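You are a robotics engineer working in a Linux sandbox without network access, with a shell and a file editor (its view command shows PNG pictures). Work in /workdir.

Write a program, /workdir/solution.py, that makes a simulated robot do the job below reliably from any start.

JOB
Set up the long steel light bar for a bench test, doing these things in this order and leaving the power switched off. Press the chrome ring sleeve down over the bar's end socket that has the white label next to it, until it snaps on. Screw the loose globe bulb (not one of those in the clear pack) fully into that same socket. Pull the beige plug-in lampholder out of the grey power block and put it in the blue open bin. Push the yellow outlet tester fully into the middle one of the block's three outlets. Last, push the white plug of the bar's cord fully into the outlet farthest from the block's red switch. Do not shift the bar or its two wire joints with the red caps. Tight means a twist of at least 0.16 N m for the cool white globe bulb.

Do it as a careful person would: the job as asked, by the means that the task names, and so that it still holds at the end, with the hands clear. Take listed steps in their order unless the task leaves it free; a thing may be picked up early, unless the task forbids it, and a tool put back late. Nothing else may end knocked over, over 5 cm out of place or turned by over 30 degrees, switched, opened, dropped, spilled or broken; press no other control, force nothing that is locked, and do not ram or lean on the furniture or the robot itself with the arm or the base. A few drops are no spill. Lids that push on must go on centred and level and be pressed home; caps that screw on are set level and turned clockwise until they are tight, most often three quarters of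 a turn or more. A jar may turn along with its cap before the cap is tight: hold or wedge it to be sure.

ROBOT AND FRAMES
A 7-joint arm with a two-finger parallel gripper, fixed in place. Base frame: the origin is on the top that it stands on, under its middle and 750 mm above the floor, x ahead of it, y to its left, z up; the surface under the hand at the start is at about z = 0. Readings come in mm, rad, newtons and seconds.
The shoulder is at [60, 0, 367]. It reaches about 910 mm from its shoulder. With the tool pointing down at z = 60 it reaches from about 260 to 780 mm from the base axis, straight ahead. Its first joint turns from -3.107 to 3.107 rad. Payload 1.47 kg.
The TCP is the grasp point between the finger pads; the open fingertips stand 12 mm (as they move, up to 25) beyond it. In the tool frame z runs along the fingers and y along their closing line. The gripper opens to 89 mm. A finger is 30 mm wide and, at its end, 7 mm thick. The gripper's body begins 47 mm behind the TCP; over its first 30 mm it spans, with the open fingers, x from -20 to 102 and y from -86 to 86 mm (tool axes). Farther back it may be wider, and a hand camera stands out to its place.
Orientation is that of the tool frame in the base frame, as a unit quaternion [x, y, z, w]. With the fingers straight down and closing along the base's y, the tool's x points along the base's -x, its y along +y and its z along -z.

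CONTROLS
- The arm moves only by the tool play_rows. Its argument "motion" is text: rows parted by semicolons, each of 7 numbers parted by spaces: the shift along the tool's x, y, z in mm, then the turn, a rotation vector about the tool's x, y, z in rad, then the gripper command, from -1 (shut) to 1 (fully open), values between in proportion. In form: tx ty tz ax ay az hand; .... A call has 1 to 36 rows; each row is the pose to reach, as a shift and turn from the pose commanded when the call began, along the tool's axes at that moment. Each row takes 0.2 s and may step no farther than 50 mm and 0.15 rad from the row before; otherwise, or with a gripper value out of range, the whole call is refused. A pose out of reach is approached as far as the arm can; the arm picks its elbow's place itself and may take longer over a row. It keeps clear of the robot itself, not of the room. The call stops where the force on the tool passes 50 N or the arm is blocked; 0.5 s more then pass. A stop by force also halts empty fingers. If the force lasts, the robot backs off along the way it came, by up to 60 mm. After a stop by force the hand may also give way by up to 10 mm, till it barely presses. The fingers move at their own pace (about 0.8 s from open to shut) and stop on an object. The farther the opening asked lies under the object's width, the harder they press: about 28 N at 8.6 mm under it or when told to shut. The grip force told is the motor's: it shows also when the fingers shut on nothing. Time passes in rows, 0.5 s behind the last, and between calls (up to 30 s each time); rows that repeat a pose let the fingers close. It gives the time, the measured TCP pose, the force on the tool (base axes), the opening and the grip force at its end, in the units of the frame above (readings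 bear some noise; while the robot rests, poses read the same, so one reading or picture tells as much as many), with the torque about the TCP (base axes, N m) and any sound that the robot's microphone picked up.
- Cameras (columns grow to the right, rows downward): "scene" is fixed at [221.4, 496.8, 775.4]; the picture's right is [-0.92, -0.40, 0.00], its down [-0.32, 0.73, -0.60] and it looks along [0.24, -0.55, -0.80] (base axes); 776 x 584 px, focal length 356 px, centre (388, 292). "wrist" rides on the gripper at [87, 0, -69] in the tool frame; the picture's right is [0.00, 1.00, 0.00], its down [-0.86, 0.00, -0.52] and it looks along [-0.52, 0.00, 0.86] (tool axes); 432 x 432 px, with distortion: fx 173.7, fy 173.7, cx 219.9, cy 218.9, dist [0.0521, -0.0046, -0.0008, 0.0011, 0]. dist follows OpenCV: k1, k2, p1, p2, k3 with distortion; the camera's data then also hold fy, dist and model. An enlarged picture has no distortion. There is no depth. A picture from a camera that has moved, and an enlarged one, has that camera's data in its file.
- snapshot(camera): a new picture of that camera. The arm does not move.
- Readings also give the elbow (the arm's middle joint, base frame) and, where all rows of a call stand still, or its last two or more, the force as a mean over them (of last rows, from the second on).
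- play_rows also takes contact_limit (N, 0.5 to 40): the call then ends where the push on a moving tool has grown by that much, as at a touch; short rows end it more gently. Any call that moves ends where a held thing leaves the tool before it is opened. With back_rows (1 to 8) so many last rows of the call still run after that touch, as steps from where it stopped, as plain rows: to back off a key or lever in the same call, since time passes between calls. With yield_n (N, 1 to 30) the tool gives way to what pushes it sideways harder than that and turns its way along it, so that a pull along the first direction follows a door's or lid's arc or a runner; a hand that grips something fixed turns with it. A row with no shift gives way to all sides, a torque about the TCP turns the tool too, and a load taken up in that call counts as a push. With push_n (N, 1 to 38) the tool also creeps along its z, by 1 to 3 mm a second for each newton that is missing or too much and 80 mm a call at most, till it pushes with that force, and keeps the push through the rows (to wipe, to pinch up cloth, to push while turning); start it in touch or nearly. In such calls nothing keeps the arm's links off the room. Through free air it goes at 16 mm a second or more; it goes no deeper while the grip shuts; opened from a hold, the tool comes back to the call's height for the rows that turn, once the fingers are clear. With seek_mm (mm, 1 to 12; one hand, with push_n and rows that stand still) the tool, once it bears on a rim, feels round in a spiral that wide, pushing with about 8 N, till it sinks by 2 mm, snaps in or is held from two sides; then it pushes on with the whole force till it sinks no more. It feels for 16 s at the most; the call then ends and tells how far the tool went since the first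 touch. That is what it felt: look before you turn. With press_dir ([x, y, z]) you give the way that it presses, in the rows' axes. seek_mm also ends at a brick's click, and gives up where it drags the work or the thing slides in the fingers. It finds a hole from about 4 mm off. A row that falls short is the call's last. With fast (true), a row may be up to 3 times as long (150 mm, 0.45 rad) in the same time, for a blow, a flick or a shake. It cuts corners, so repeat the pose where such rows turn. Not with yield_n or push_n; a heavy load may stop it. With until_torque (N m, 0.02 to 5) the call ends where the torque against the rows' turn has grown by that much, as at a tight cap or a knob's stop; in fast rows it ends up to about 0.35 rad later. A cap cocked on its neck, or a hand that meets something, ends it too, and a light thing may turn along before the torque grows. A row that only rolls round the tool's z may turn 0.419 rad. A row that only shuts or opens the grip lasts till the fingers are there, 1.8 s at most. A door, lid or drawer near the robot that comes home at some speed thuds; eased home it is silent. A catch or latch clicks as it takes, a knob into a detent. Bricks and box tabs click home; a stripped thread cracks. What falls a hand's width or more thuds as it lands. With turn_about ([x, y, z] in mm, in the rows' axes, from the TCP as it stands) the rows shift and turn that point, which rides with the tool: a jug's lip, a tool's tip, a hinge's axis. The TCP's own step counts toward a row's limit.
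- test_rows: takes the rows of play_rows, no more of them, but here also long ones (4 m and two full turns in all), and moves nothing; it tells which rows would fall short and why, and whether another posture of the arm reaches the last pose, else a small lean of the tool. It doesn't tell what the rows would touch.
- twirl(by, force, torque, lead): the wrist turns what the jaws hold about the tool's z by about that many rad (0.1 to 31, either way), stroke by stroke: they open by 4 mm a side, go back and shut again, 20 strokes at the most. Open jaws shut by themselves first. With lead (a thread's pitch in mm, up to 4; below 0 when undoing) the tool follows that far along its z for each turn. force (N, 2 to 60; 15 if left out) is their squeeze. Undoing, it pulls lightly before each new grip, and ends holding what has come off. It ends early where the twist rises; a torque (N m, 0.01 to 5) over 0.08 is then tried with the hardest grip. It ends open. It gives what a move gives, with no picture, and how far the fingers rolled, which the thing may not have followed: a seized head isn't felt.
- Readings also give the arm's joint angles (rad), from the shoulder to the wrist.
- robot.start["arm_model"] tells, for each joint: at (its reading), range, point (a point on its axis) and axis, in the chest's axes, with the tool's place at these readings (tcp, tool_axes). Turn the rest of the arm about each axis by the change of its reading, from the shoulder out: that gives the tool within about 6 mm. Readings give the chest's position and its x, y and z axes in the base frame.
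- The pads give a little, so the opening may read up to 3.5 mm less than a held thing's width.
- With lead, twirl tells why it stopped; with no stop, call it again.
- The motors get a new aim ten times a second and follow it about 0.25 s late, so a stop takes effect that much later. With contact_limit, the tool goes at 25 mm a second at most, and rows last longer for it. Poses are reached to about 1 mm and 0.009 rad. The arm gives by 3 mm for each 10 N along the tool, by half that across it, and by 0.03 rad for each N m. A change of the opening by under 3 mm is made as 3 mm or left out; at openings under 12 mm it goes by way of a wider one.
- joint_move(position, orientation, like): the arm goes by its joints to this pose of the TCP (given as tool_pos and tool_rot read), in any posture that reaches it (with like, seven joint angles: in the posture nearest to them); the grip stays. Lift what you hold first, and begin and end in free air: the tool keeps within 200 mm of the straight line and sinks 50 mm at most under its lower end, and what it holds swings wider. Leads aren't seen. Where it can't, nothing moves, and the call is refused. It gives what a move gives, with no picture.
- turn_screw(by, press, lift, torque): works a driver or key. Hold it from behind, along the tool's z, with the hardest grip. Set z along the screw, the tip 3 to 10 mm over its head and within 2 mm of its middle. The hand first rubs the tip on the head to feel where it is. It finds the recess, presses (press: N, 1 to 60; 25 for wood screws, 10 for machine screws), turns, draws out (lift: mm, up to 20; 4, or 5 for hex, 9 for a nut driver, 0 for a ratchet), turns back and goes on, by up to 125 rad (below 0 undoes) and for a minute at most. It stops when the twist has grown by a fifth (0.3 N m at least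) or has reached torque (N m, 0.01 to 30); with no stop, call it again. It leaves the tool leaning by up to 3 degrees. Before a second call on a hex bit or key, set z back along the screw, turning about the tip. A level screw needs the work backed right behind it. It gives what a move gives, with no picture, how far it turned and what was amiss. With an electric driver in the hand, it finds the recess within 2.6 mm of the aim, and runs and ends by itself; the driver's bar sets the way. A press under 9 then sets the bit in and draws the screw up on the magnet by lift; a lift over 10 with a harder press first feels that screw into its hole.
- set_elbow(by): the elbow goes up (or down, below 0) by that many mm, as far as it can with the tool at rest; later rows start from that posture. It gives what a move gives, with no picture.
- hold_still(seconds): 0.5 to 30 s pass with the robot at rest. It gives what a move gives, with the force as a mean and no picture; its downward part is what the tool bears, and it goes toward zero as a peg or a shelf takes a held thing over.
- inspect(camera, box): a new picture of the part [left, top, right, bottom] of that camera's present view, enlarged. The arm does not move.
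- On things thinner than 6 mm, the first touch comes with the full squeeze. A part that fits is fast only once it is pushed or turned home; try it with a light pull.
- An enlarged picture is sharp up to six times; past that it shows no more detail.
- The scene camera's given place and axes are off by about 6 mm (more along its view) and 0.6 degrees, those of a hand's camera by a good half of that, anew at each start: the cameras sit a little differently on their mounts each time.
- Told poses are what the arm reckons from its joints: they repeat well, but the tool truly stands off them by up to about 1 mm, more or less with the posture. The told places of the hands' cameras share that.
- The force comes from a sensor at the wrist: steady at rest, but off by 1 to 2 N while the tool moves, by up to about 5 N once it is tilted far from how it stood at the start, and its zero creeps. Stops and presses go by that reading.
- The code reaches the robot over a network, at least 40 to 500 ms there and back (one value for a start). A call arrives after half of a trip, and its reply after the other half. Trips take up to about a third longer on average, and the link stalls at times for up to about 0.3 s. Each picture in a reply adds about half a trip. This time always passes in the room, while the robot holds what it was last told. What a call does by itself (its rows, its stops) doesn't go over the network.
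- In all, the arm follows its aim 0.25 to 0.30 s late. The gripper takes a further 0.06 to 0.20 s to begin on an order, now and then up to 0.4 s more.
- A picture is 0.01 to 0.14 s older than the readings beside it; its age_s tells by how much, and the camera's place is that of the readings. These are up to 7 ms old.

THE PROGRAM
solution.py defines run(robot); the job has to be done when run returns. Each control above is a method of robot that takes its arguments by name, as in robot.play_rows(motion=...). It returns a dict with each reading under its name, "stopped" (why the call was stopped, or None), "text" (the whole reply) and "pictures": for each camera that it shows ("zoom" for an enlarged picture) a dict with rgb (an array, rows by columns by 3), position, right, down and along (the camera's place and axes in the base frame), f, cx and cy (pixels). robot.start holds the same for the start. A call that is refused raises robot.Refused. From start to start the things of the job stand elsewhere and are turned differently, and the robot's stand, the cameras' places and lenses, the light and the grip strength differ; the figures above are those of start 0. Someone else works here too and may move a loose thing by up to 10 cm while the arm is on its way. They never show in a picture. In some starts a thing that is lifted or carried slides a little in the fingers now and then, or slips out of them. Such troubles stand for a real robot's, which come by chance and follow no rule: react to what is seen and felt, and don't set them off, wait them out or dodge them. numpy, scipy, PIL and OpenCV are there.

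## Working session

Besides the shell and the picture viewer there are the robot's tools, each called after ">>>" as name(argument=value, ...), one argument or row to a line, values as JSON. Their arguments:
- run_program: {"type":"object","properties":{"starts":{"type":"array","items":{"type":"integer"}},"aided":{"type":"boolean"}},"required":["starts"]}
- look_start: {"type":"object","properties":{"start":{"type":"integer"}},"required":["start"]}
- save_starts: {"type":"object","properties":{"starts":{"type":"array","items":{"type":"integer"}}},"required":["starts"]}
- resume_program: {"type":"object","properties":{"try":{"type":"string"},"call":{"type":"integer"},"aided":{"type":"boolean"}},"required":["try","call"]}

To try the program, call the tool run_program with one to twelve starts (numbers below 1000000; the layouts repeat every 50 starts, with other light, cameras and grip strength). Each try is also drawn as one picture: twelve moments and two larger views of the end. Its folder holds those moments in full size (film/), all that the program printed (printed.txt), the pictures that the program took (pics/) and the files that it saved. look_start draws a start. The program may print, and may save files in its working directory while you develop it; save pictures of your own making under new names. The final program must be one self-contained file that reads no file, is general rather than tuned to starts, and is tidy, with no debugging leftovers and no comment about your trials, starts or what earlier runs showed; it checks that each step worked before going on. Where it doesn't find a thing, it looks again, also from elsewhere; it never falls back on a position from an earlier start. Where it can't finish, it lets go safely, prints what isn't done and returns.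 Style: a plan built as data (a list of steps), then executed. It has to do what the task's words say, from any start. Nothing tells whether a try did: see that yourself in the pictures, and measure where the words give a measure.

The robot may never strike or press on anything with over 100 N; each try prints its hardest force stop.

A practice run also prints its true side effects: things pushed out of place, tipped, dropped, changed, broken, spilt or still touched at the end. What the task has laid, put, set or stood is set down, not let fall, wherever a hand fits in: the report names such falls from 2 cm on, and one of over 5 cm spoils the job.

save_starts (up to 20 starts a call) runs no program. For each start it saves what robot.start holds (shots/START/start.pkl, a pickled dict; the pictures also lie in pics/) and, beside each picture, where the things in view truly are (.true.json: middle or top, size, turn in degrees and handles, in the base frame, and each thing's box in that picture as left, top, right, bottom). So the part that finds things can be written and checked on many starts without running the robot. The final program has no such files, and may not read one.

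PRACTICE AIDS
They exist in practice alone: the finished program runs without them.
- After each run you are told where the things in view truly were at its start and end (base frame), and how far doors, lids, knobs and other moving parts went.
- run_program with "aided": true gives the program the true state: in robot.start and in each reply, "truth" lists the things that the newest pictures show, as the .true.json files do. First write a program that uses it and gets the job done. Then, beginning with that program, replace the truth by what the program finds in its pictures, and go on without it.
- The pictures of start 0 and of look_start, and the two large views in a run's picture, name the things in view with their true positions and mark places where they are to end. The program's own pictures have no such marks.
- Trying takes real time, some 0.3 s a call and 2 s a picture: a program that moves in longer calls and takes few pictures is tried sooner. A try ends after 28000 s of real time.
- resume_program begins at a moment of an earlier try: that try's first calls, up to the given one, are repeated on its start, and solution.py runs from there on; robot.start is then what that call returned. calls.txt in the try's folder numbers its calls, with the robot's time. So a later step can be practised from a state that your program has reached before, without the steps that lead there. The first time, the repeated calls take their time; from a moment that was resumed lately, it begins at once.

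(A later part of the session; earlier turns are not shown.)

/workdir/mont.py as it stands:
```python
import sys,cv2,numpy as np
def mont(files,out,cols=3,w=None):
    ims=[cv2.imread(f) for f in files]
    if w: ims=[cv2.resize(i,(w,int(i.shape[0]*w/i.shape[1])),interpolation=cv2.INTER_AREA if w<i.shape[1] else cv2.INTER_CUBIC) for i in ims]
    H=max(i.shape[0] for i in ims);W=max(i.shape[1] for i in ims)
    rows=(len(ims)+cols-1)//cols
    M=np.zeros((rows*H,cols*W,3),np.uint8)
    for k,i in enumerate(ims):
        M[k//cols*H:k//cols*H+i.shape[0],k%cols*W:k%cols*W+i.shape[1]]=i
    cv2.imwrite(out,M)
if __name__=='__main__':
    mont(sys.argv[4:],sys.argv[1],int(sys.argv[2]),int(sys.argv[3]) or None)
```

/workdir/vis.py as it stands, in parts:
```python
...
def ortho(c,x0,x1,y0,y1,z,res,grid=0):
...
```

>>> run_program(
  starts=[0],
)

```text
start 0: the program ran to its end; ended at 35 s after 55 calls; force stops 0; side effects: none; picture: runs/006_start0/film.png
truly, at the start (base frame, mm): fourth lampholder middle [279.0, 203.0, 17.0], turned to 0.0 degrees (shut -2.0, open 2.0); plug-in lampholder middle [240.0, -295.0, 53.0], turned -90.0 degrees; parts bin top [442.0, -271.0, 4.0], turned -6.0 degrees; outlet tester middle [328.0, -91.0, 14.0], turned -107.0 degrees; middle bench outlet middle [240.0, -245.0, 31.0], turned -90.0 degrees; extension cord plug middle [71.0, 320.0, 8.0], turned -91.0 degrees; left bench outlet middle [240.0, -195.0, 31.0], turned -90.0 degrees; test button middle [250.0, -334.0, 42.0], slid to -0.0 (shut 0.0, open 3.0); battery cap middle [325.0, -177.0, 10.0], turned 99.0 degrees; voltage pen middle [335.0, -250.0, 9.0], turned 99.0 degrees; reset button middle [230.0, -334.0, 42.0], slid to -0.0 (shut 0.0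, open 3.0); parts bin middle [442.0, -271.0, 38.0], turned -6.0 degrees; power block switch middle [240.0, -392.0, 44.0], turned to -12.0 degrees (shut -12.0, open 12.0); dimmer knob middle [240.0, -463.0, 47.0], turned to 135.0 degrees (shut -135.0, open 135.0); cool white globe bulb middle [440.0, 50.0, 50.0], turned -90.0 degrees; cross screwdriver middle [345.0, -475.0, 15.0], turned -84.0 degrees
truly, at the end (base frame, mm): fourth lampholder middle [279.0, 203.0, 17.0], turned to 0.0 degrees (shut -2.0, open 2.0); plug-in lampholder middle [240.0, -295.0, 53.0], turned -90.0 degrees; parts bin top [442.0, -271.0, 4.0], turned -6.0 degrees; outlet tester middle [328.0, -91.0, 14.0], turned -107.0 degrees; middle bench outlet middle [240.0, -245.0, 31.0], turned -90.0 degrees; extension cord plug middle [71.0, 320.0, 8.0], turned -91.0 degrees; left bench outlet middle [240.0, -195.0, 31.0], turned -90.0 degrees; cool white globe bulb middle [440.0, 50.0, 50.0], turned -90.0 degrees; battery cap middle [325.0, -177.0, 10.0], turned 99.0 degrees; mounting crossbar middle [375.0, 209.0, 1.0], turned -111.0 degrees; parts bin middle [442.0, -271.0, 38.0], turned -6.0 degrees; voltage pen middle [335.0, -250.0, 9.0], turned 99.0 degrees; voltage pen button middle [338.0, -264.0, 20.0], slid to -0.0 (shut 0.0, open 2.0); parts dish middle [590.0, -205.0, 21.0], turned -90.0 degrees; chrome socket sleeve middle [447.0, 277.0, 11.0], turned -90.0 degrees; packed mirror middle [623.0, 357.0, 280.0], turned -90.0 degrees
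truly, parts that move: fourth lampholder turns from -2 (shut) to 2 (open) degrees: 0 at the start, 0 to 0 on the way, 0 at the end; test button slides from 0 (shut) to 3 (open) mm: -0 at the start, -0 to -0 on the way, -0 at the end; reset button slides from 0 (shut) to 3 (open) mm: -0 at the start, -0 to -0 on the way, -0 at the end; power block switch turns from -12 (shut) to 12 (open) degrees: -12 at the start, -12 to -12 on the way, -12 at the end; dimmer knob turns from -135 (shut) to 135 (open) degrees: 135 at the start, 135 to 135 on the way, 135 at the end; voltage pen button slides from 0 (shut) to 2 (open) mm: -0 at the start, -0 to -0 on the way, -0 at the end; third lampholder turns from -2 (shut) to 2 (open) degrees: 0 at the start, 0 to 0 on the way, 0 at the end
the arm would meet the robot's body; short by 75.0 mm and 0.0 rad; another posture of the arm reaches the last pose)
[240, -145, 70] robot side 45 would fall short: row 1, 2 (row 1: the arm would meet the robot's body; short by 132.0 mm and 0.401 rad; another posture of the arm reaches the last pose)
[240, -145, 70] robot side 30 would fall short: row 1, 2 (row 1: the arm would meet the robot's body; short by 115.0 mm and 0.244 rad; another posture of the arm reaches the last pose)
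[240, -145, 70] robot side 20 would fall short: row 1, 2 (row 1: the arm would meet the robot's body; short by 95.0 mm and 0.14 rad; another posture of the arm reaches the last pose)
[240, -145, 70] robot side 0 every row is in reach
[190, -145, 70] robot side 45 would fall short: row 1, 2 (row 1: the arm would meet the robot's body; short by 162.0 mm and 0.436 rad; no clear posture reaches the last pose from here; it does with the tool turned by [0.0, 0.262, 0.0] rad about the base axes)
[190, -145, 70] robot side 30 would fall short: row 1, 2 (row 1: the arm would meet the robot's body; short by 141.0 mm and 0.262 rad; another posture of the arm reaches the last pose)
[190, -145, 70] robot side 20 would fall short: row 1, 2 (row 1: the arm would meet the robot's body; short by 129.0 mm and 0.157 rad; another posture of the arm reaches the last pose)
[190, -145, 70] robot side 0 would fall short: row 1, 2 (row 1: the arm would meet the robot's body; short by 105.0 mm and 0.0 rad; another posture of the arm reaches the last pose)
[240, 205, 70] robot side 45 would fall short: row 1, 2 (row 1: the arm would meet the robot's body; short by 168.0 mm and 0.454 rad; no clear posture reaches the last pose from here; it does with the tool turned by [-0.367, 0.0, -0.367] rad about the base axes)
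[240, 205, 70] robot side 30 would fall short: row 1, 2 (row 1: the arm would meet the robot's body; short by 153.0 mm and 0.279 rad; no clear posture reaches the last pose from here; it does with the tool turned by [0.0, 0.262, 0.0] rad about the base axes)
[240, 205, 70] robot side 20 would fall short: row 1, 2 (row 1: the arm would meet the robot's body; short by 140.0 mm and 0.175 rad; no clear posture reaches the last pose from here; it does with the tool turned by [-0.175, 0.192, -0.07] rad about the base axes)
[240, 205, 70] robot side 0 would fall short: row 1, 2 (row 1: the arm would meet the robot's body; short by 103.0 mm and 0.0 rad; another posture of the arm reaches the last pose)
```

```bash
cd /workdir; grep -v '^move' runs/006_start0/printed.txt | head -17 | cut -c1-300; python3 mont.py v/a.png 3 500 runs/006_start0/pics/*zoom.png
```

```text
{'stopped': None, 'text': 'every row is in reach', 'every row is in reach': '', 'pictures': {}}
[240, -245, 90] robot side 45 every row is in reach
[240, -245, 90] robot side 30 every row is in reach
[240, -245, 90] robot side 20 every row is in reach
[240, -245, 90] robot side 0 every row is in reach
[240, -195, 90] robot side 45 would fall short: row 1, 2 (row 1: the arm would meet the robot's body; short by 150.0 mm and 0.419 rad; another posture of the arm reaches the last pose)
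[240, -195, 90] robot side 30 would fall short: row 1, 2 (row 1: the arm would meet the robot's body; short by 115.0 mm and 0.227 rad; another posture of the arm reaches the last pose)
[240, -195, 90] robot side 20 every row is in reach
[240, -195, 90] robot side 0 every row is in reach
[190, -195, 90] robot side 45 would fall short: row 1, 2 (row 1: the arm would meet the robot's body; short by 176.0 mm and 0.436 rad; another posture of the arm reaches the last pose)
[190, -195, 90] robot side 30 would fall short: row 1, 2 (row 1: the arm would meet the robot's body; short by 161.0 mm and 0.279 rad; another posture of the arm reaches the last pose)
[190, -195, 90] robot side 20 would fall short: row 1, 2 (row 1: the arm would meet the robot's body; short by 132.0 mm and 0.157 rad; another posture of the arm reaches the last pose)
[190, -195, 90] robot side 0 every row is in reach
[240, 155, 90] robot side 45 would fall short: row 1, 2 (row 1: the arm would meet the robot's body; short by 133.0 mm and 0.419 rad; no clear posture reaches the last pose from here; it does with the tool turned by [0.0, 0.524, 0.0] rad about the base axes)
[240, 155, 90] robot side 30 would fall short: row 1, 2 (row 1: the arm would meet the robot's body; short by 137.0 mm and 0.279 rad; no clear posture reaches the last pose from here; it does with the tool turned by [-0.157, 0.192, -0.087] rad about the base axes)
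[240, 155, 90] robot side 20 would fall short: row 1, 2 (row 1: the arm would meet the robot's body; short by 107.0 mm and 0.157 rad; another posture of the arm reaches the last pose)
[240, 155, 90] robot side 0 would fall short: row 1, 2 (row 1: the arm would meet the robot's body; short by 75.0 mm and 0.0 rad; another posture of the arm reaches the last pose)
```

View /workdir/v/a.png

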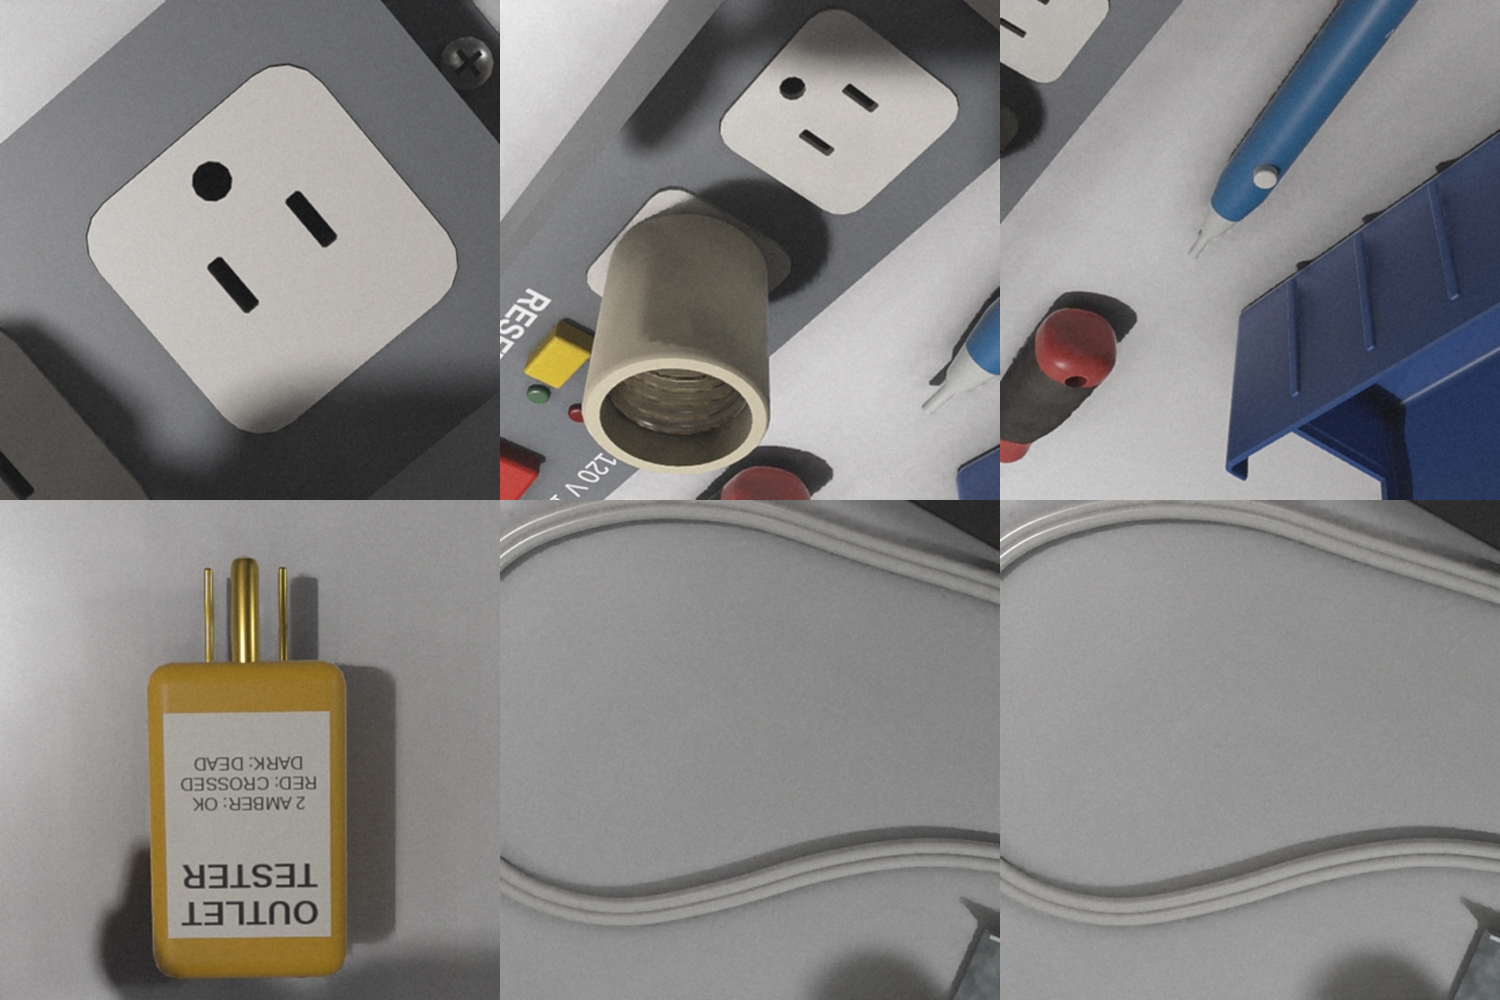

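```bash
cd /workdir; cat >> vis.py <<'E'
def ray(c,u,v):
    d=c['along']+c['right']*(u-c['cx'])/c['f']+c['down']*(v-c['cy'])/c['f']; return d/np.linalg.norm(d)
def tri(obs):
    A=np.zeros((3,3));b=np.zeros(3)
    for c,u,v in obs:
        d=ray(c,u,v);M=np.eye(3)-np.outer(d,d);A+=M;b+=M@c['position']
    return np.linalg.solve(A,b)
def onz(c,u,v,z):
    d=ray(c,u,v);return c['position']+d*(z-c['position'][2])/d[2]
E
python3 - <<'E'
from vis import *
np.set_printoptions(precision=1,suppress=True)
o=pickle.load(open('runs/004_start0/out.pkl','rb'))
Z=lambda n:o[n][1]['pictures']['zoom']
p=tri([(Z('socket'),223,223),(Z('socket2'),228,243)]);print(p, 128/Z('socket')['f']*np.linalg.norm(p-Z('socket')['position']),104/Z('socket')['f']*np.linalg.norm(p-Z('socket')['position']))
o2=pickle.load(open('runs/006_start0/out.pkl','rb'))
Z2=lambda n:o2[n][1]['pictures']['zoom']
ims=[ortho(Z2('o1'),210,270,-225,-165,40,.125,10),ortho(Z2('t2'),285,375,-120,-60,27,.1875,10),ortho(Z('plug'),20,110,290,350,12,.1875,10)]
cv2.imwrite('v/a.png',np.hstack(ims))
E
grep '^move' runs/006_start0/printed.txt | sed -n '7,18p' | cut -c1-220
```

```text
[277.5 204.6  39.9] 34.63871858764906 28.14395885246486
move [ 231.7 -260.1  220. ] -> [ 232.3 -259.8  219.9] rot err 0.0066 None [-0.1, 0.0, -0.4] [-1.792, -0.705, 0.888, 2.831, 0.803, 0.798, 2.47]
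move [307.6 -78.7 220. ] -> [ 265.8 -178.4  219.7] rot err 0.1116 None [0.0, -0.1, -0.1] [-1.23, -0.913, 0.737, 3.03, 0.771, 0.763, 2.848]
move [307.6 -78.7  72.8] -> [ 265.8 -178.7  219.9] rot err 0.1134 None [0.1, 0.0, 0.2] [-1.232, -0.911, 0.735, 3.028, 0.771, 0.763, 2.845]
move [ 265.8 -178.7  220. ] -> [ 265.8 -178.7  219.9] rot err 0.0020 None [0.0, 0.1, 0.2] [-1.232, -0.911, 0.735, 3.028, 0.771, 0.763, 2.845]
move [357.4 -98.  220. ] -> [357.5 -98.2 220.4] rot err 0.0046 None [-1.1, 0.0, 0.1] [-1.883, -0.164, 1.55, 2.346, 0.136, 1.25, 2.997]
move [357.4 -98.   63.5] -> [357.4 -97.8  63.1] rot err 0.0061 None [-0.4, -0.3, 0.2] [-2.505, -0.667, 2.25, 2.356, 0.656, 0.956, 2.632]
move [357.4 -97.8 220. ] -> [355.8 -96.9 219.7] rot err 0.0106 None [-0.6, 0.6, 0.4] [-1.901, -0.466, 1.52, 2.342, 0.4, 1.319, 2.751]
move [ 77.4 353.8 220. ] -> [231.1 104.5 220.5] rot err 0.9947 None [-0.4, -0.4, -0.2] [-1.044, -1.848, 1.216, 2.574, 0.97, 2.21, 1.944]
move [ 77.4 353.8  57.5] -> [231.5 105.5 220.2] rot err 0.9975 None [-0.7, 0.1, 0.1] [-1.047, -1.845, 1.216, 2.571, 0.97, 2.211, 1.946]
move [231.5 105.5 220.2] -> [231.5 105.4 220.1] rot err 0.0000 None [-0.8, -0.4, 0.0] [-1.047, -1.845, 1.216, 2.571, 0.97, 2.211, 1.946]
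move [ 75.7 308.9 220. ] -> [231.5 105.4 220.1] rot err 1.0478 None [-0.9, -0.3, 0.0] [-1.047, -1.845, 1.216, 2.571, 0.97, 2.211, 1.946]
move [ 75.7 308.9  66.8] -> [231.5 105.4 220.1] rot err 1.0478 None [-0.8, -0.2, 0.2] [-1.047, -1.845, 1.216, 2.571, 0.97, 2.211, 1.946]
```

View /workdir/v/a.png

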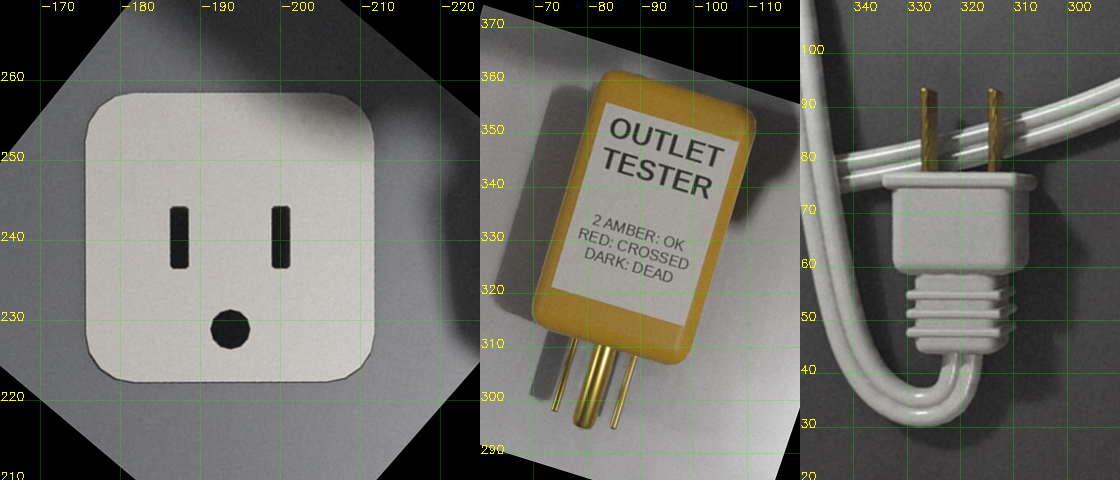

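```bash
cd /workdir; cat > kin.py <<'E'
import numpy as np, cv2, pickle
from scipy.spatial.transform import Rotation as Rot
np.set_printoptions(precision=2,suppress=True,linewidth=200)
UP=np.array([0,0,1.])
def unit(v):
    v=np.asarray(v,float); return v/np.linalg.norm(v)
def frame(z,x):
    z=unit(z); x=unit(np.asarray(x,float)-z*np.dot(x,z))
    return np.column_stack([x,np.cross(z,x),z])
def hdir(a): return np.array([np.cos(a),np.sin(a),0.])
def rotm(w): return cv2.Rodrigues(np.asarray(w,float))[0]
def rotv(R): return Rot.from_matrix(R).as_rotvec()
class Kin:
    def __init__(s,start):
        m=start['arm_model']; o=np.array(start['chest position'],float)
        s.q0=np.array(m['at']); s.lo,s.hi=np.array(m['range']).T
        s.pt=np.array(m['point'])+o; s.ax=np.array([unit(a) for a in m['axis']])
        s.tcp=np.array(m['tcp'])+o; s.R0=np.array(m['tool_axes']).T
    def fk(s,q):
        R=np.eye(3); t=np.zeros(3); P=np.empty((7,3)); A=np.empty((7,3))
        for i in range(7):
            P[i]=R@s.pt[i]+t; A[i]=R@s.ax[i]
            R=R@rotm(s.ax[i]*(q[i]-s.q0[i])); t=P[i]-R@s.pt[i]
        return R@s.tcp+t,R@s.R0,P,A
    def ik(s,p,R,q,pull=True):
        q=np.array(q,float)
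        for it in range(60):
            p1,R1,P,A=s.fk(q)
            e=np.r_[(p-p1)/300,cv2.Rodrigues(R@R1.T)[0].ravel()]
            J=np.vstack([np.cross(A,p1-P).T/300,A.T])
            Ji=J.T@np.linalg.inv(J@J.T+1e-3*np.eye(6))
            dq=Ji@e
            if pull and it<40:
                g=-0.3*np.array([0,0,q[2],0,0,0,0])-0.6*(np.maximum(q-(s.hi-.35),0)+np.minimum(q-(s.lo+.35),0))
                dq+=g-Ji@(J@g)
            if np.abs(dq).max()<2e-3 and np.abs(e).max()<2e-3: return q
            q=np.clip(q+dq*min(1,.5/np.abs(dq).max()),s.lo+.03,s.hi-.03)
        return q if np.abs(e).max()<2e-3 else None
    def postures(s,p,R):
        w=p-247*R[:,2]-s.pt[0]; az=np.arctan2(w[1],w[0]); out=[]
        for j5,j6 in ((0,1.2),(1.3,1),(-1.3,1),(2.8,.5),(-2.8,.5)):
            q=np.array([az,0,0,2.1,j5,j6,0])
            R1=s.fk(q)[1]; x=R1.T@R[:,0]; j7=np.arctan2(x[1],x[0])
            for j in (j7,j7-np.sign(j7)*2*np.pi)[:1+(abs(j7)>2)]:
                q[6]=np.clip(j,-2.9,2.9)
                r=s.ik(p,R,q)
                if r is not None and not any(np.abs(r-o).max()<.2 for o in out): out.append(r)
        return out
    def cost(s,q):
        m=np.minimum(q-s.lo,s.hi-q)
        return (np.maximum(.5-m,0)**2).sum()*12+.5*q[2]**2+.1*q[4]**2+.1*q[6]**2
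def tip(w):
    y=35.465-(88.9-w)/2
    return 12+np.sqrt(55**2-y*y)-42.04
class Arm:
    def __init__(s,robot):
        s.robot=robot; s.kin=Kin(robot.start); s.take(robot.start); s.hand=1.0 if s.r['gripper_width']>85 else -1
    def take(s,r,tag=None):
        s.r=r; s.p=np.array(r['tool_pos'],float); s.R=Rot.from_quat(r['tool_rot']).as_matrix(); s.q=np.array(r['joint angles'])
        if tag:
            known=('time','tool_','contact_force','moment','gripper_w','finger_f','joint angles','elbow','joints allow','chest','truth')
            extra=[l for l in r['text'].split('\n') if not l.startswith(known)]
            print(tag,'t',r['time'],s.p,'F',r['contact_force'],'M',r['moment'],'w',r['gripper_width'],r['finger_force'],'q',s.q,extra or '')
        return r
    def rows(s,p,R,hand,step=45,rstep=0.14):
        d=s.R.T@(np.asarray(p)-s.p); w=rotv(s.R.T@R)
        n=int(max(1,np.ceil(np.linalg.norm(d)/step),np.ceil(np.linalg.norm(w)/rstep)))
        return '; '.join(' '.join('%.4f'%v for v in [*(d*k/n),*(w*k/n),hand]) for k in range(1,n+1))
    def move(s,p,R=None,step=45,rstep=.14,tag='move',**kw):
        R=s.R if R is None else R; p=np.asarray(p,float)
        r=s.take(s.robot.play_rows(motion=s.rows(p,R,s.hand,step,rstep),**kw),tag)
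        e=np.linalg.norm(s.p-p),np.linalg.norm(rotv(s.R.T@R))
        if e[0]>1.5 or e[1]>.015: print('   off by %.1f %.3f'%e)
        return r
    def grip(s,w):
        s.hand=float(np.clip(w/44.45-1,-1,1))
        return s.take(s.robot.play_rows(motion='0 0 0 0 0 0 %.4f; 0 0 0 0 0 0 %.4f'%(s.hand,s.hand)),'grip')
    def push(s,n,rows=5,**kw):
        if 'press_dir' in kw: kw['press_dir']=[float(v) for v in s.R.T@kw['press_dir']]
        return s.take(s.robot.play_rows(motion=';'.join(['0 0 0 0 0 0 %.4f'%s.hand]*rows),push_n=n,**kw),'push%d'%n)
    def goto(s,p,R):
        p=np.asarray(p,float)
        qs=sorted(s.kin.postures(p,R),key=lambda q:s.kin.cost(q)+.05*((q-s.q)**2).sum())
        for q in qs:
            try:
                r=s.take(s.robot.joint_move(position=p.tolist(),orientation=Rot.from_matrix(R).as_quat().tolist(),like=q.tolist()),'goto')
                print('   wanted',p,q,'rot err %.4f'%np.linalg.norm(rotv(s.R.T@R))); return r
            except s.robot.Refused as e: print('refused',q,e)
        raise RuntimeError('no way')
    def zoom(s,P,half,cam='wrist'):
        if cam=='wrist':
            d=s.R.T@(np.asarray(P)-s.p)-[87,0,-69]; z=d@[-.518,0,.855]
            x,y=d[1]/z,(d@[-.855,0,-.518])/z; g=1+.0521*(x*x+y*y)
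            u,v=220+173.7*x*g,219+173.7*y*g; W=H=432
        else:
            c=s.robot.start['pictures']['scene']; d=np.asarray(P)-c['position']; W,H=776,584
            u=c['cx']+c['f']*(d@c['right'])/(d@c['along']); v=c['cy']+c['f']*(d@c['down'])/(d@c['along'])
        u=np.clip(u,half,W-half); v=np.clip(v,half,H-half)
        return s.robot.inspect(camera=cam,box=[int(u-half),int(v-half),int(u+half),int(v+half)])
    def truth(s,name,r=None):
        for t in (r or s.r)['truth']:
            if t['name']==name and 'centre' in t: return t
E
python3 - <<'E'
from kin import *
import time
k=Kin(pickle.load(open('shots/0/start.pkl','rb')))
def T(t,az): # tool points toward az, tilted t, camera on top (t>0) / below (t<0)
    t=np.radians(t);h=hdir(np.radians(az));return frame(-UP*np.cos(t)+h*np.sin(t),h*np.cos(t)+UP*np.sin(t))
for n,p,R in [('sleeve',[448,277,25],T(0,30)),('sleevefar',[448,677,25],T(20,60)),('plugfar',[71,720,25],T(0,90)),('plugfar',[71,720,25],T(5,90)),('plug45',[71,320,25],T(45,0)),('sock',[279,603,100],T(0,60))]+[('ins',p,T(-33,0)) for p in ([240,-245,90],[190,-145,75],[240,155,90],[240,205,75])]+[('insv',p,T(0,0)) for p in ([240,-245,90],[190,-145,75],[240,155,90],[240,205,75])]+[('stage',[420,y,30],T(t,az)) for y in (50,450) for az in (90,-90,0) for t in (57,-33)]:
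    t=time.time();qs=k.postures(np.array(p,float),R);print(n,p,R[:,2],'%.2f'%(time.time()-t),*[(str(q),round(float(k.cost(q)),2)) for q in sorted(qs,key=k.cost)[:2]])
E
```

```text
sleeve [448, 277, 25] [ 0.  0. -1.] 0.03 ('[0.62 0.64 0.   2.17 0.   0.33 0.1 ]', 0.0)
sleevefar [448, 677, 25] [ 0.17  0.3  -0.94] 0.05 ('[ 1.05  1.42 -0.    0.75 -0.    0.62  0.  ]', 0.0)
plugfar [71, 720, 25] [ 0.  0. -1.] 0.05
plugfar [71, 720, 25] [ 0.    0.09 -1.  ] 0.03 ('[ 1.55  1.3   0.    0.87  0.    0.88 -0.02]', 0.0)
plug45 [71, 320, 25] [ 0.71  0.   -0.71] 0.07 ('[ 2.05  0.59 -0.13  2.43 -1.05  0.77  2.94]', 2.76) ('[-0.53 -1.16  2.55  1.92  3.02 -0.66 -0.83]', 6.88)
sock [279, 603, 100] [ 0.  0. -1.] 0.03 ('[1.22 0.87 0.   1.43 0.   0.85 0.18]', 0.0)
ins [240, -245, 90] [-0.54 -0.   -0.84] 0.01 ('[-0.7   0.32 -0.01  2.46 -0.48  0.88 -0.31]', 0.03)
ins [190, -145, 75] [-0.54 -0.   -0.84] 0.01 ('[-0.57  0.18 -0.01  2.78 -0.46  0.73 -0.15]', 0.2)
ins [240, 155, 90] [-0.54 -0.   -0.84] 0.01 ('[0.49 0.21 0.01 2.63 0.36 0.85 0.2 ]', 0.02)
ins [240, 205, 75] [-0.54 -0.   -0.84] 0.01 ('[0.62 0.32 0.01 2.53 0.45 0.82 0.24]', 0.03)
insv [240, -245, 90] [ 0.  0. -1.] 0.02 ('[-0.94  0.09  0.    2.84 -0.    0.22 -0.94]', 0.46) ('[-1.16  0.42  0.3   2.31  2.85 -0.45  2.52]', 2.56)
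insv [190, -145, 75] [ 0.  0. -1.] 0.04 ('[-1.02  0.24  0.29  2.7   2.83 -0.22  2.71]', 2.79)
insv [240, 155, 90] [ 0.  0. -1.] 0.02 ('[ 0.71 -0.07 -0.    3.06 -0.    0.16  0.71]', 1.94) ('[ 0.93  0.28 -0.3   2.55 -2.9  -0.34 -2.72]', 3.38)
insv [240, 205, 75] [ 0.  0. -1.] 0.01 ('[ 0.85  0.1  -0.    2.93 -0.    0.11  0.85]', 0.95) ('[ 1.05  0.4  -0.28  2.42 -2.82 -0.35 -2.66]', 2.53)
stage [420, 50, 30] [ 0.    0.84 -0.54] 0.06 ('[-0.45  0.73  0.13  2.26  1.09  0.98 -2.93]', 2.67)
stage [420, 50, 30] [-0.   -0.54 -0.84] 0.02 ('[ 0.38  0.55 -0.02  2.35 -0.91  0.69 -0.37]', 0.1)
stage [420, 50, 30] [ 0.   -0.84 -0.54] 0.07 ('[ 0.68  0.78 -0.11  2.11 -0.82  1.09  2.86]', 2.02)
stage [420, 50, 30] [-0.    0.54 -0.84] 0.03 ('[-0.09  0.52  0.01  2.42  1.2   0.61  0.35]', 0.16) ('[-0.41  0.88  0.06  2.03 -2.27 -0.66 -2.75]', 1.72)
stage [420, 50, 30] [ 0.84  0.   -0.54] 0.05 ('[ 0.71  0.64 -0.29  2.77 -2.82  1.16 -2.85]', 3.75) ('[-0.15  0.63  0.29  2.79 -2.98  1.28  3.  ]', 6.51)
stage [420, 50, 30] [-0.54 -0.   -0.84] 0.01 ('[0.1  0.68 0.01 2.05 0.06 0.98 0.06]', 0.0)
stage [420, 450, 30] [ 0.    0.84 -0.54] 0.04 ('[-0.25  1.55  0.86  1.68 -2.33 -0.17  0.62]', 0.95) ('[ 0.73  0.84 -0.04  1.98  2.06  0.83 -2.78]', 1.82)
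stage [420, 450, 30] [-0.   -0.54 -0.84] 0.01 ('[ 1.02  1.26 -0.01  0.92 -0.28  1.47 -0.45]', 0.03)
stage [420, 450, 30] [ 0.   -0.84 -0.54] 0.09
stage [420, 450, 30] [-0.    0.54 -0.84] 0.04 ('[0.85 0.79 0.02 1.9  1.59 0.35 0.92]', 0.34) ('[ 0.6   1.01 -0.02  1.63 -1.84 -0.51 -2.15]', 0.8)
stage [420, 450, 30] [ 0.84  0.   -0.54] 0.04 ('[ 1.43  1.31 -0.12  1.45  1.71 -0.87 -0.48]', 0.32) ('[ 1.16  0.89 -0.02  1.88 -1.72  0.87  2.69]', 1.26)
stage [420, 450, 30] [-0.54 -0.   -0.84] 0.02 ('[0.74 1.17 0.01 1.11 0.38 1.33 0.57]', 0.05)
```

```bash
cd /workdir; cat >> kin.py <<'E'
def T(t,az):
    t=np.radians(t);h=hdir(np.radians(az));return frame(-UP*np.cos(t)+h*np.sin(t),h*np.cos(t)+UP*np.sin(t))
E
cat kin.py > solution.py; cat >> solution.py <<'E'
def run(robot):
    a=Arm(robot); out={}
    S=np.array([279,203,0.]); 
    R=T(0,30)
    a.goto([447.5,277,150],R)
    a.grip(70)
    a.move([447.5,277,30],contact_limit=8)
    a.grip(40)
    a.zoom(a.p,60)
    a.move([447.5,277,120])
    a.zoom(a.p+[0,0,-15],60)
    a.goto(S+[0,0,110],R)
    a.move(S+[0,0,80]); a.move(S+[0,0,80])
    a.zoom(S+[0,0,45],60)
    a.move(S+[0,0,30],contact_limit=4,step=3)
    a.zoom(S+[0,0,30],60)
    for n in (5,10,15,20,25,30,35,38):
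        r=a.push(n)
    a.zoom(S+[0,0,30],60); a.zoom(S+[0,0,30],30,'scene')
    a.move(a.p+[0,0,8],contact_limit=8)
    a.grip(70)
    a.move(S+[0,0,110])
    a.zoom(S+[0,0,30],50); a.zoom(S+[0,0,30],30,'scene')
E
```

```text
(no output)
```

>>> run_program(
  starts=[0],
  aided=true,
)

```text
start 0: the program ran to its end; ended at 38 s after 28 calls; force stops 1, the hardest at 50 N; side effects: none; picture: runs/007_start0/film.png
truly, at the start (base frame, mm): fourth lampholder middle [279.0, 203.0, 17.0], turned to 0.0 degrees (shut -2.0, open 2.0); plug-in lampholder middle [240.0, -295.0, 53.0], turned -90.0 degrees; parts bin top [442.0, -271.0, 4.0], turned -6.0 degrees; outlet tester middle [328.0, -91.0, 14.0], turned -107.0 degrees; middle bench outlet middle [240.0, -245.0, 31.0], turned -90.0 degrees; extension cord plug middle [71.0, 320.0, 8.0], turned -91.0 degrees; left bench outlet middle [240.0, -195.0, 31.0], turned -90.0 degrees; test button middle [250.0, -334.0, 42.0], slid to -0.0 (shut 0.0, open 3.0); battery cap middle [325.0, -177.0, 10.0], turned 99.0 degrees; voltage pen middle [335.0, -250.0, 9.0], turned 99.0 degrees; reset button middle [230.0, -334.0, 42.0], slid to -0.0 (shut 0.0, open 3.0); parts bin middle [442.0, -271.0, 38.0], turned -6.0 degrees; power block switch middle [240.0, -392.0, 44.0], turned to -12.0 degrees (shut -12.0, open 12.0); dimmer knob middle [240.0, -463.0, 47.0], turned to 135.0 degrees (shut -135.0, open 135.0); cool white globe bulb middle [440.0, 50.0, 50.0], turned -90.0 degrees; cross screwdriver middle [345.0, -475.0, 15.0], turned -84.0 degrees
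truly, at the end (base frame, mm): fourth lampholder middle [279.0, 203.0, 17.0], turned to -0.0 degrees (shut -2.0, open 2.0); plug-in lampholder middle [240.0, -295.0, 53.0], turned -90.0 degrees; parts bin top [442.0, -271.0, 4.0], turned -6.0 degrees; outlet tester middle [328.0, -91.0, 14.0], turned -107.0 degrees; middle bench outlet middle [240.0, -245.0, 31.0], turned -90.0 degrees; extension cord plug middle [71.0, 320.0, 8.0], turned -91.0 degrees; left bench outlet middle [240.0, -195.0, 31.0], turned -90.0 degrees; chrome socket sleeve middle [279.0, 203.0, 17.0], turned -93.0 degrees; mounting crossbar middle [375.0, 209.0, 1.0], turned -111.0 degrees; extension cord middle [169.0, 252.0, 5.0]; split cord end middle [188.0, 288.0, 2.0], turned -90.0 degrees; third lampholder middle [264.0, 347.0, 17.0], turned to 0.0 degrees (shut -2.0, open 2.0); black lead middle [251.0, 362.0, 34.0]; white lead middle [244.0, 366.0, 30.0]; neutral cord tail middle [181.0, 335.0, 3.0]; live cord tail middle [197.0, 351.0, 3.0]
truly, parts that move: fourth lampholder turns from -2 (shut) to 2 (open) degrees: 0 at the start, 0 to 0 on the way, -0 at the end; test button slides from 0 (shut) to 3 (open) mm: -0 at the start, -0 to -0 on the way, -0 at the end; reset button slides from 0 (shut) to 3 (open) mm: -0 at the start, -0 to -0 on the way, -0 at the end; power block switch turns from -12 (shut) to 12 (open) degrees: -12 at the start, -12 to -12 on the way, -12 at the end; dimmer knob turns from -135 (shut) to 135 (open) degrees: 135 at the start, 135 to 135 on the way, 135 at the end; third lampholder turns from -2 (shut) to 2 (open) degrees: 0 at the start, 0 to 0 on the way, 0 at the end
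ve t 19.6 [279.  202.7  53.5] F [-0.2, 0.4, 0.3] M [-0.05, -0.03, 0.0] w 49.5 24.2 q [ 0.74  0.25  0.    2.83 -0.    0.06  0.23] ["stopped in row 11: the force on the tool changed by as much as was asked; the commanded pose now lies on the row's line, as far along as the tool got"]
   off by 23.5 0.000
push5 t 21.4 [279.1 202.9  53.4] F [-0.7, -0.1, 0.6] M [0.01, -0.02, 0.0] w 49.5 23.9 q [ 0.74  0.26  0.    2.83 -0.    0.06  0.23] ['mean force: [-1.17, -0.64, 4.83]']
push10 t 23.1 [279.2 203.2  52.8] F [-2.0, -0.7, 8.3] M [-0.07, -0.01, 0.01] w 49.5 24.1 q [ 0.74  0.26  0.01  2.82 -0.    0.06  0.23] ['mean force: [-2.14, -1.21, 9.33]']
push15 t 24.8 [279.3 203.3  52.3] F [-2.3, -1.9, 14.9] M [-0.11, -0.04, 0.02] w 49.1 23.4 q [ 0.74  0.26  0.    2.83 -0.    0.05  0.23] ['mean force: [-2.67, -1.14, 13.95]']
push20 t 26.4 [279.6 203.4  52.3] F [-3.1, -2.8, 18.6] M [-0.06, 0.0, 0.01] w 49.1 23.8 q [ 0.74  0.26  0.01  2.83 -0.    0.05  0.23] ['mean force: [-3.69, -2.1, 19.06]']
push25 t 28.1 [280.3 203.5  41.9] F [-0.5, 0.1, 13.8] M [-0.02, 0.04, 0.01] w 48.8 22.4 q [ 0.74  0.31  0.    2.81 -0.01  0.01  0.23] ['mean force: [-1.63, -1.03, 15.6]']
push30 t 30.3 [280.8 204.4  29. ] F [-0.8, -2.0, 20.0] M [-0.02, 0.04, 0.02] w 48.8 26.9 q [ 0.74  0.38  0.    2.8  -0.   -0.04  0.23] ['mean force: [-1.0, -1.2, 17.48]']
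push35 t 31.4 [280.5 203.6  25.5] F [-0.5, 0.2, 0.0] M [-0.03, -0.07, 0.01] w 48.4 26.2 q [ 0.74  0.39  0.    2.79 -0.01 -0.04  0.23] ['mean force: [-1.41, -1.53, 23.59]', 'stops so far: 1, the hardest at 50 N', 'stopped in row 3: the force on the tool passed its limit at 50 N (the readings are from after the stop); the commanded pose is now the measured one']
push38 t 33.1 [281.  204.1  25.1] F [-7.4, -6.5, 40.5] M [-0.21, 0.08, -0.01] w 48.8 27.4 q [ 0.75  0.4  -0.    2.79 -0.   -0.05  0.23] ['mean force: [-6.16, -5.41, 32.97]', 'stops so far: 1, the hardest at 50 N']
move t 34.6 [281.  204.   25.3] F [-3.1, -2.3, 16.3] M [-0.12, 0.01, -0.02] w 48.4 27.1 q [ 0.74  0.39  0.    2.79 -0.   -0.05  0.23] ['stops so far: 1, the hardest at 50 N']
   off by 7.8 0.002
grip t 36.4 [280.8 204.1  25.3] F [-0.1, 0.2, -0.1] M [-0.03, -0.01, 0.01] w 69.4 0.1 q [ 0.74  0.39  0.    2.79 -0.   -0.05  0.23] ['mean force: [-0.35, 0.28, 0.37]', 'stops so far: 1, the hardest at 50 N']
move t 37.6 [278.2 203.1 105.7] F [0.0, 0.1, 0.0] M [-0.01, 0.0, 0.0] w 69.4 0.1 q [ 0.74 -0.    0.01  2.87 -0.    0.27  0.23] ['stops so far: 1, the hardest at 50 N']
   off by 4.4 0.006
```

```bash
cd /workdir; head -16 runs/007_start0/printed.txt | cut -c1-200; python3 mont.py v/a.png 4 400 runs/007_start0/pics/*zoom.png
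```

```text
goto t 3.4 [447.6 277.  149.2] F [-0.1, 0.1, -0.3] M [-0.01, 0.0, 0.01] w 88.9 0.0 q [ 0.61  0.3   0.01  2.22 -0.01  0.61  0.1 ] 
   wanted [447.5 277.  150. ] [ 0.62  0.31 -0.    2.22  0.    0.62  0.1 ] rot err 0.0040
grip t 4.6 [447.7 276.9 149.3] F [-0.1, 0.0, 0.1] M [0.0, 0.0, 0.01] w 69.8 0.0 q [ 0.61  0.3   0.01  2.22 -0.01  0.61  0.1 ] ['mean force: [-0.1, -0.08, -0.08]']
move t 10.0 [447.  276.5  30.5] F [-0.3, 0.2, -0.1] M [-0.04, -0.04, 0.01] w 69.8 0.1 q [ 0.61  0.62  0.01  2.19 -0.02  0.33  0.11] 
grip t 11.5 [447.  276.5  30.7] F [-0.3, 0.2, 0.4] M [-0.03, -0.02, 0.01] w 49.5 24.5 q [ 0.61  0.62  0.01  2.19 -0.02  0.33  0.11] ['mean force: [-0.31, 0.08, 0.09]']
move t 13.0 [446.9 277.4 119.9] F [0.0, 0.4, -0.5] M [-0.07, 0.01, 0.02] w 49.5 24.4 q [ 0.6   0.38  0.02  2.22 -0.02  0.54  0.11] 
goto t 14.8 [278.3 203.4 109.9] F [-0.4, 0.2, -0.8] M [-0.03, -0.03, 0.01] w 49.5 24.5 q [ 0.67 -0.02  0.08  2.86  0.    0.3   0.23] 
   wanted [279. 203. 110.] [ 0.75 -0.02 -0.    2.86 -0.    0.3   0.22] rot err 0.0020
move t 15.6 [279.4 203.   80.2] F [-0.3, 0.2, -0.2] M [-0.03, -0.05, 0.01] w 49.5 24.9 q [ 0.67  0.12  0.07  2.85 -0.04  0.17  0.26] 
move t 16.5 [279.4 203.   80.1] F [-0.4, 0.4, 0.1] M [-0.05, -0.06, 0.01] w 49.5 24.0 q [ 0.67  0.12  0.07  2.85 -0.05  0.17  0.26] 
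move t 19.6 [279.  202.7  53.5] F [-0.2, 0.4, 0.3] M [-0.05, -0.03, 0.0] w 49.5 24.2 q [ 0.74  0.25  0.    2.83 -0.    0.06  0.23] ["stopped in row 11: the force on the tool changed by as much as was 
   off by 23.5 0.000
push5 t 21.4 [279.1 202.9  53.4] F [-0.7, -0.1, 0.6] M [0.01, -0.02, 0.0] w 49.5 23.9 q [ 0.74  0.26  0.    2.83 -0.    0.06  0.23] ['mean force: [-1.17, -0.64, 4.83]']
push10 t 23.1 [279.2 203.2  52.8] F [-2.0, -0.7, 8.3] M [-0.07, -0.01, 0.01] w 49.5 24.1 q [ 0.74  0.26  0.01  2.82 -0.    0.06  0.23] ['mean force: [-2.14, -1.21, 9.33]']
push15 t 24.8 [279.3 203.3  52.3] F [-2.3, -1.9, 14.9] M [-0.11, -0.04, 0.02] w 49.1 23.4 q [ 0.74  0.26  0.    2.83 -0.    0.05  0.23] ['mean force: [-2.67, -1.14, 13.95]']
push20 t 26.4 [279.6 203.4  52.3] F [-3.1, -2.8, 18.6] M [-0.06, 0.0, 0.01] w 49.1 23.8 q [ 0.74  0.26  0.01  2.83 -0.    0.05  0.23] ['mean force: [-3.69, -2.1, 19.06]']
```

View /workdir/v/a.png

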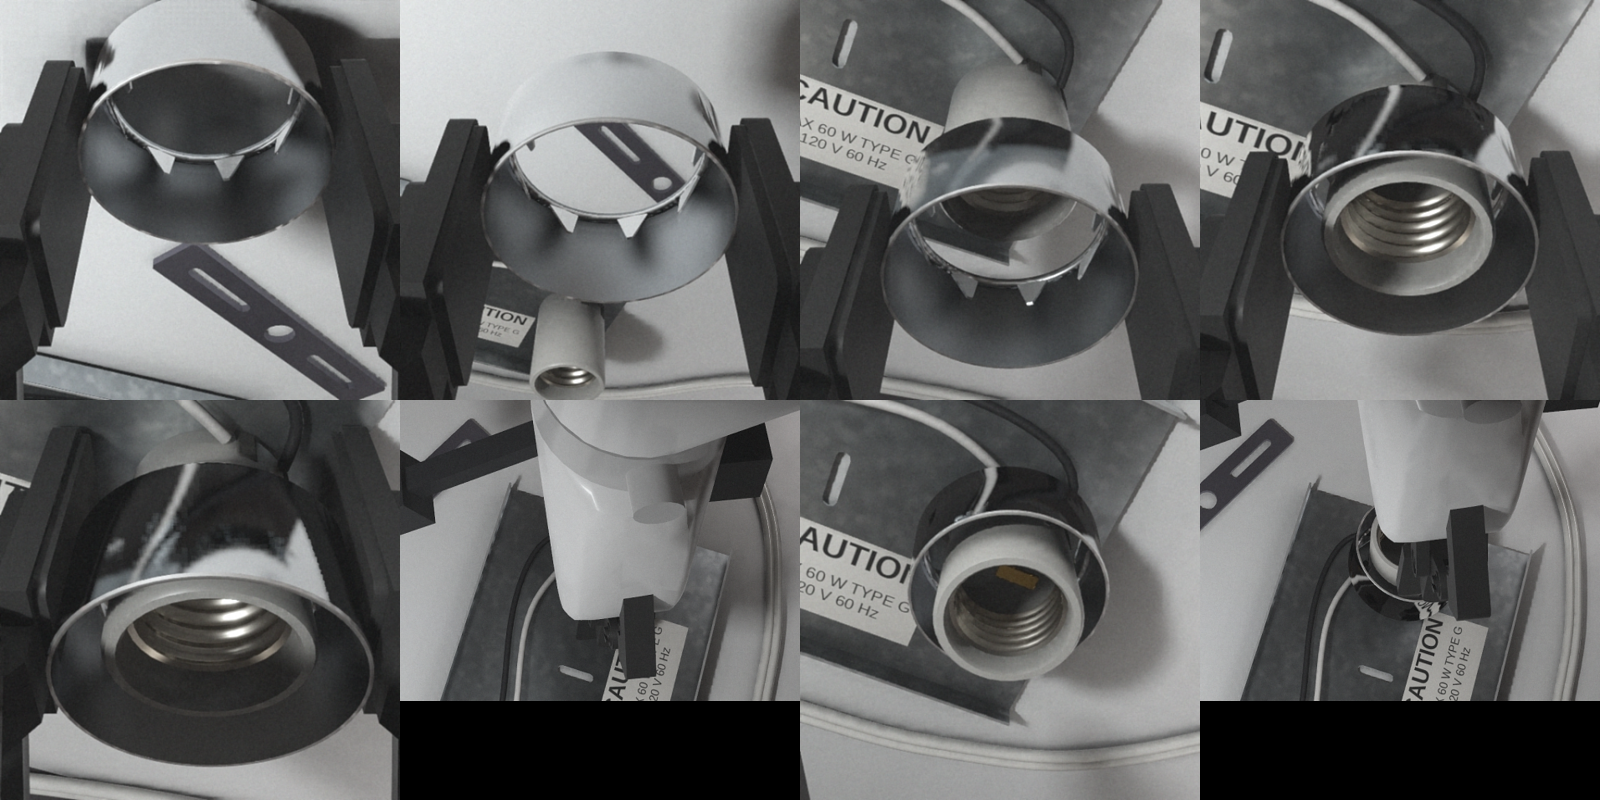

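```bash
cd /workdir; ls runs/007_start0/film; python3 -c "
import cv2
i=cv2.imread('runs/007_start0/film.png');print(i.shape)
h=i.shape[0]
cv2.imwrite('v/a.png',i[h-600:])"
```

```text
00_0s.png
01_10s.png
02_10s.png
03_16s.png
04_16s.png
05_21s.png
06_21s.png
07_28s.png
08_28s.png
09_33s.png
10_33s.png
11_38s.png
(1000, 1280, 3)
```

View /workdir/v/a.png

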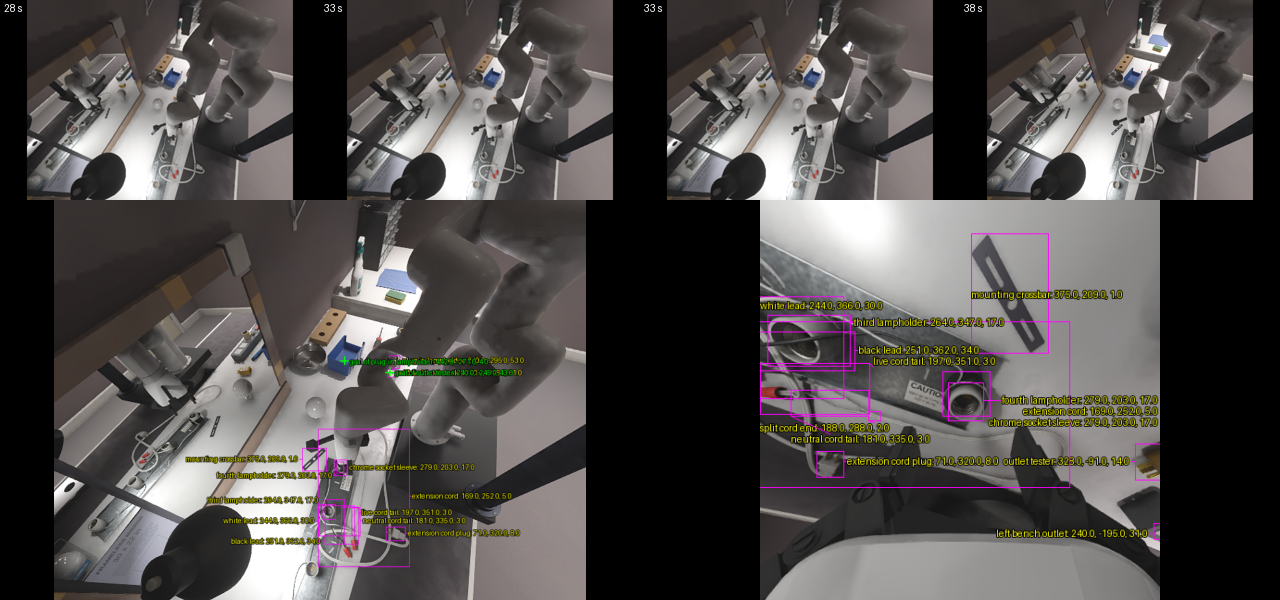

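```bash
cd /workdir; cat kin.py > solution.py; cat >> solution.py <<'E'
def run(robot):
    a=Arm(robot); out={}
    S=np.array([279,203,0.]); 
    R=T(0,30)
    a.goto([447.5,277,150],R)
    a.grip(70)
    a.move([447.5,277,32])
    a.grip(40)
    a.move([447.5,277,120])
    a.goto(S+[0,0,110],R)
    a.move(S+[0,0,80]); a.move(S+[0,0,58])
    def dz(d):
        r=a.take(robot.play_rows(motion='0 0 %f 0 0 0 %f'%(d,a.hand)))
        print('  z %.1f F %s %s'%(a.p[2],r['contact_force'],[l for l in r['text'].split('\n') if 'sound' in l or 'stopped' in l]))
        return r['contact_force'][2]
    for k in range(45):
        if dz(1.)>42: break
    a.zoom(S+[0,0,30],60); print(a.truth('chrome socket sleeve',a.zoom(S+[0,0,30],60)))
    for k in range(30):
        if dz(-1.)<-8: break
    a.grip(70)
    a.move(S+[0,0,150])
    print(a.truth('chrome socket sleeve',a.zoom(S+[0,0,30],50)))
    B=np.array([440,50,61.5])
    a.grip(89)
    a.goto(B+[0,0,100],R)
    a.move(B+[0,0,5],contact_limit=3)
    a.zoom(a.p,100);a.zoom(a.p,30,'scene')
    a.grip(70)
    a.move(B+[0,0,100])
    print(a.truth('cool white globe bulb',a.zoom(a.p,100)));a.zoom(a.p,30,'scene')
    a.goto(S+[0,0,150],R); a.move(S+[0,0,120]);a.move(S+[0,0,120])
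    a.zoom(a.p-[0,0,40],30,'scene')
    a.move(S+[0,0,60],contact_limit=3,step=3)
    print(a.truth('cool white globe bulb',a.zoom(a.p-[0,0,40],30,'scene')))
    for k in range(4):
        r=a.take(robot.twirl(by=6.3,force=15,torque=0.25,lead=3.6),'twirl')
        print(a.truth('cool white globe bulb',a.zoom(a.p-[0,0,40],30,'scene')))
E
```

```text
(no output)
```

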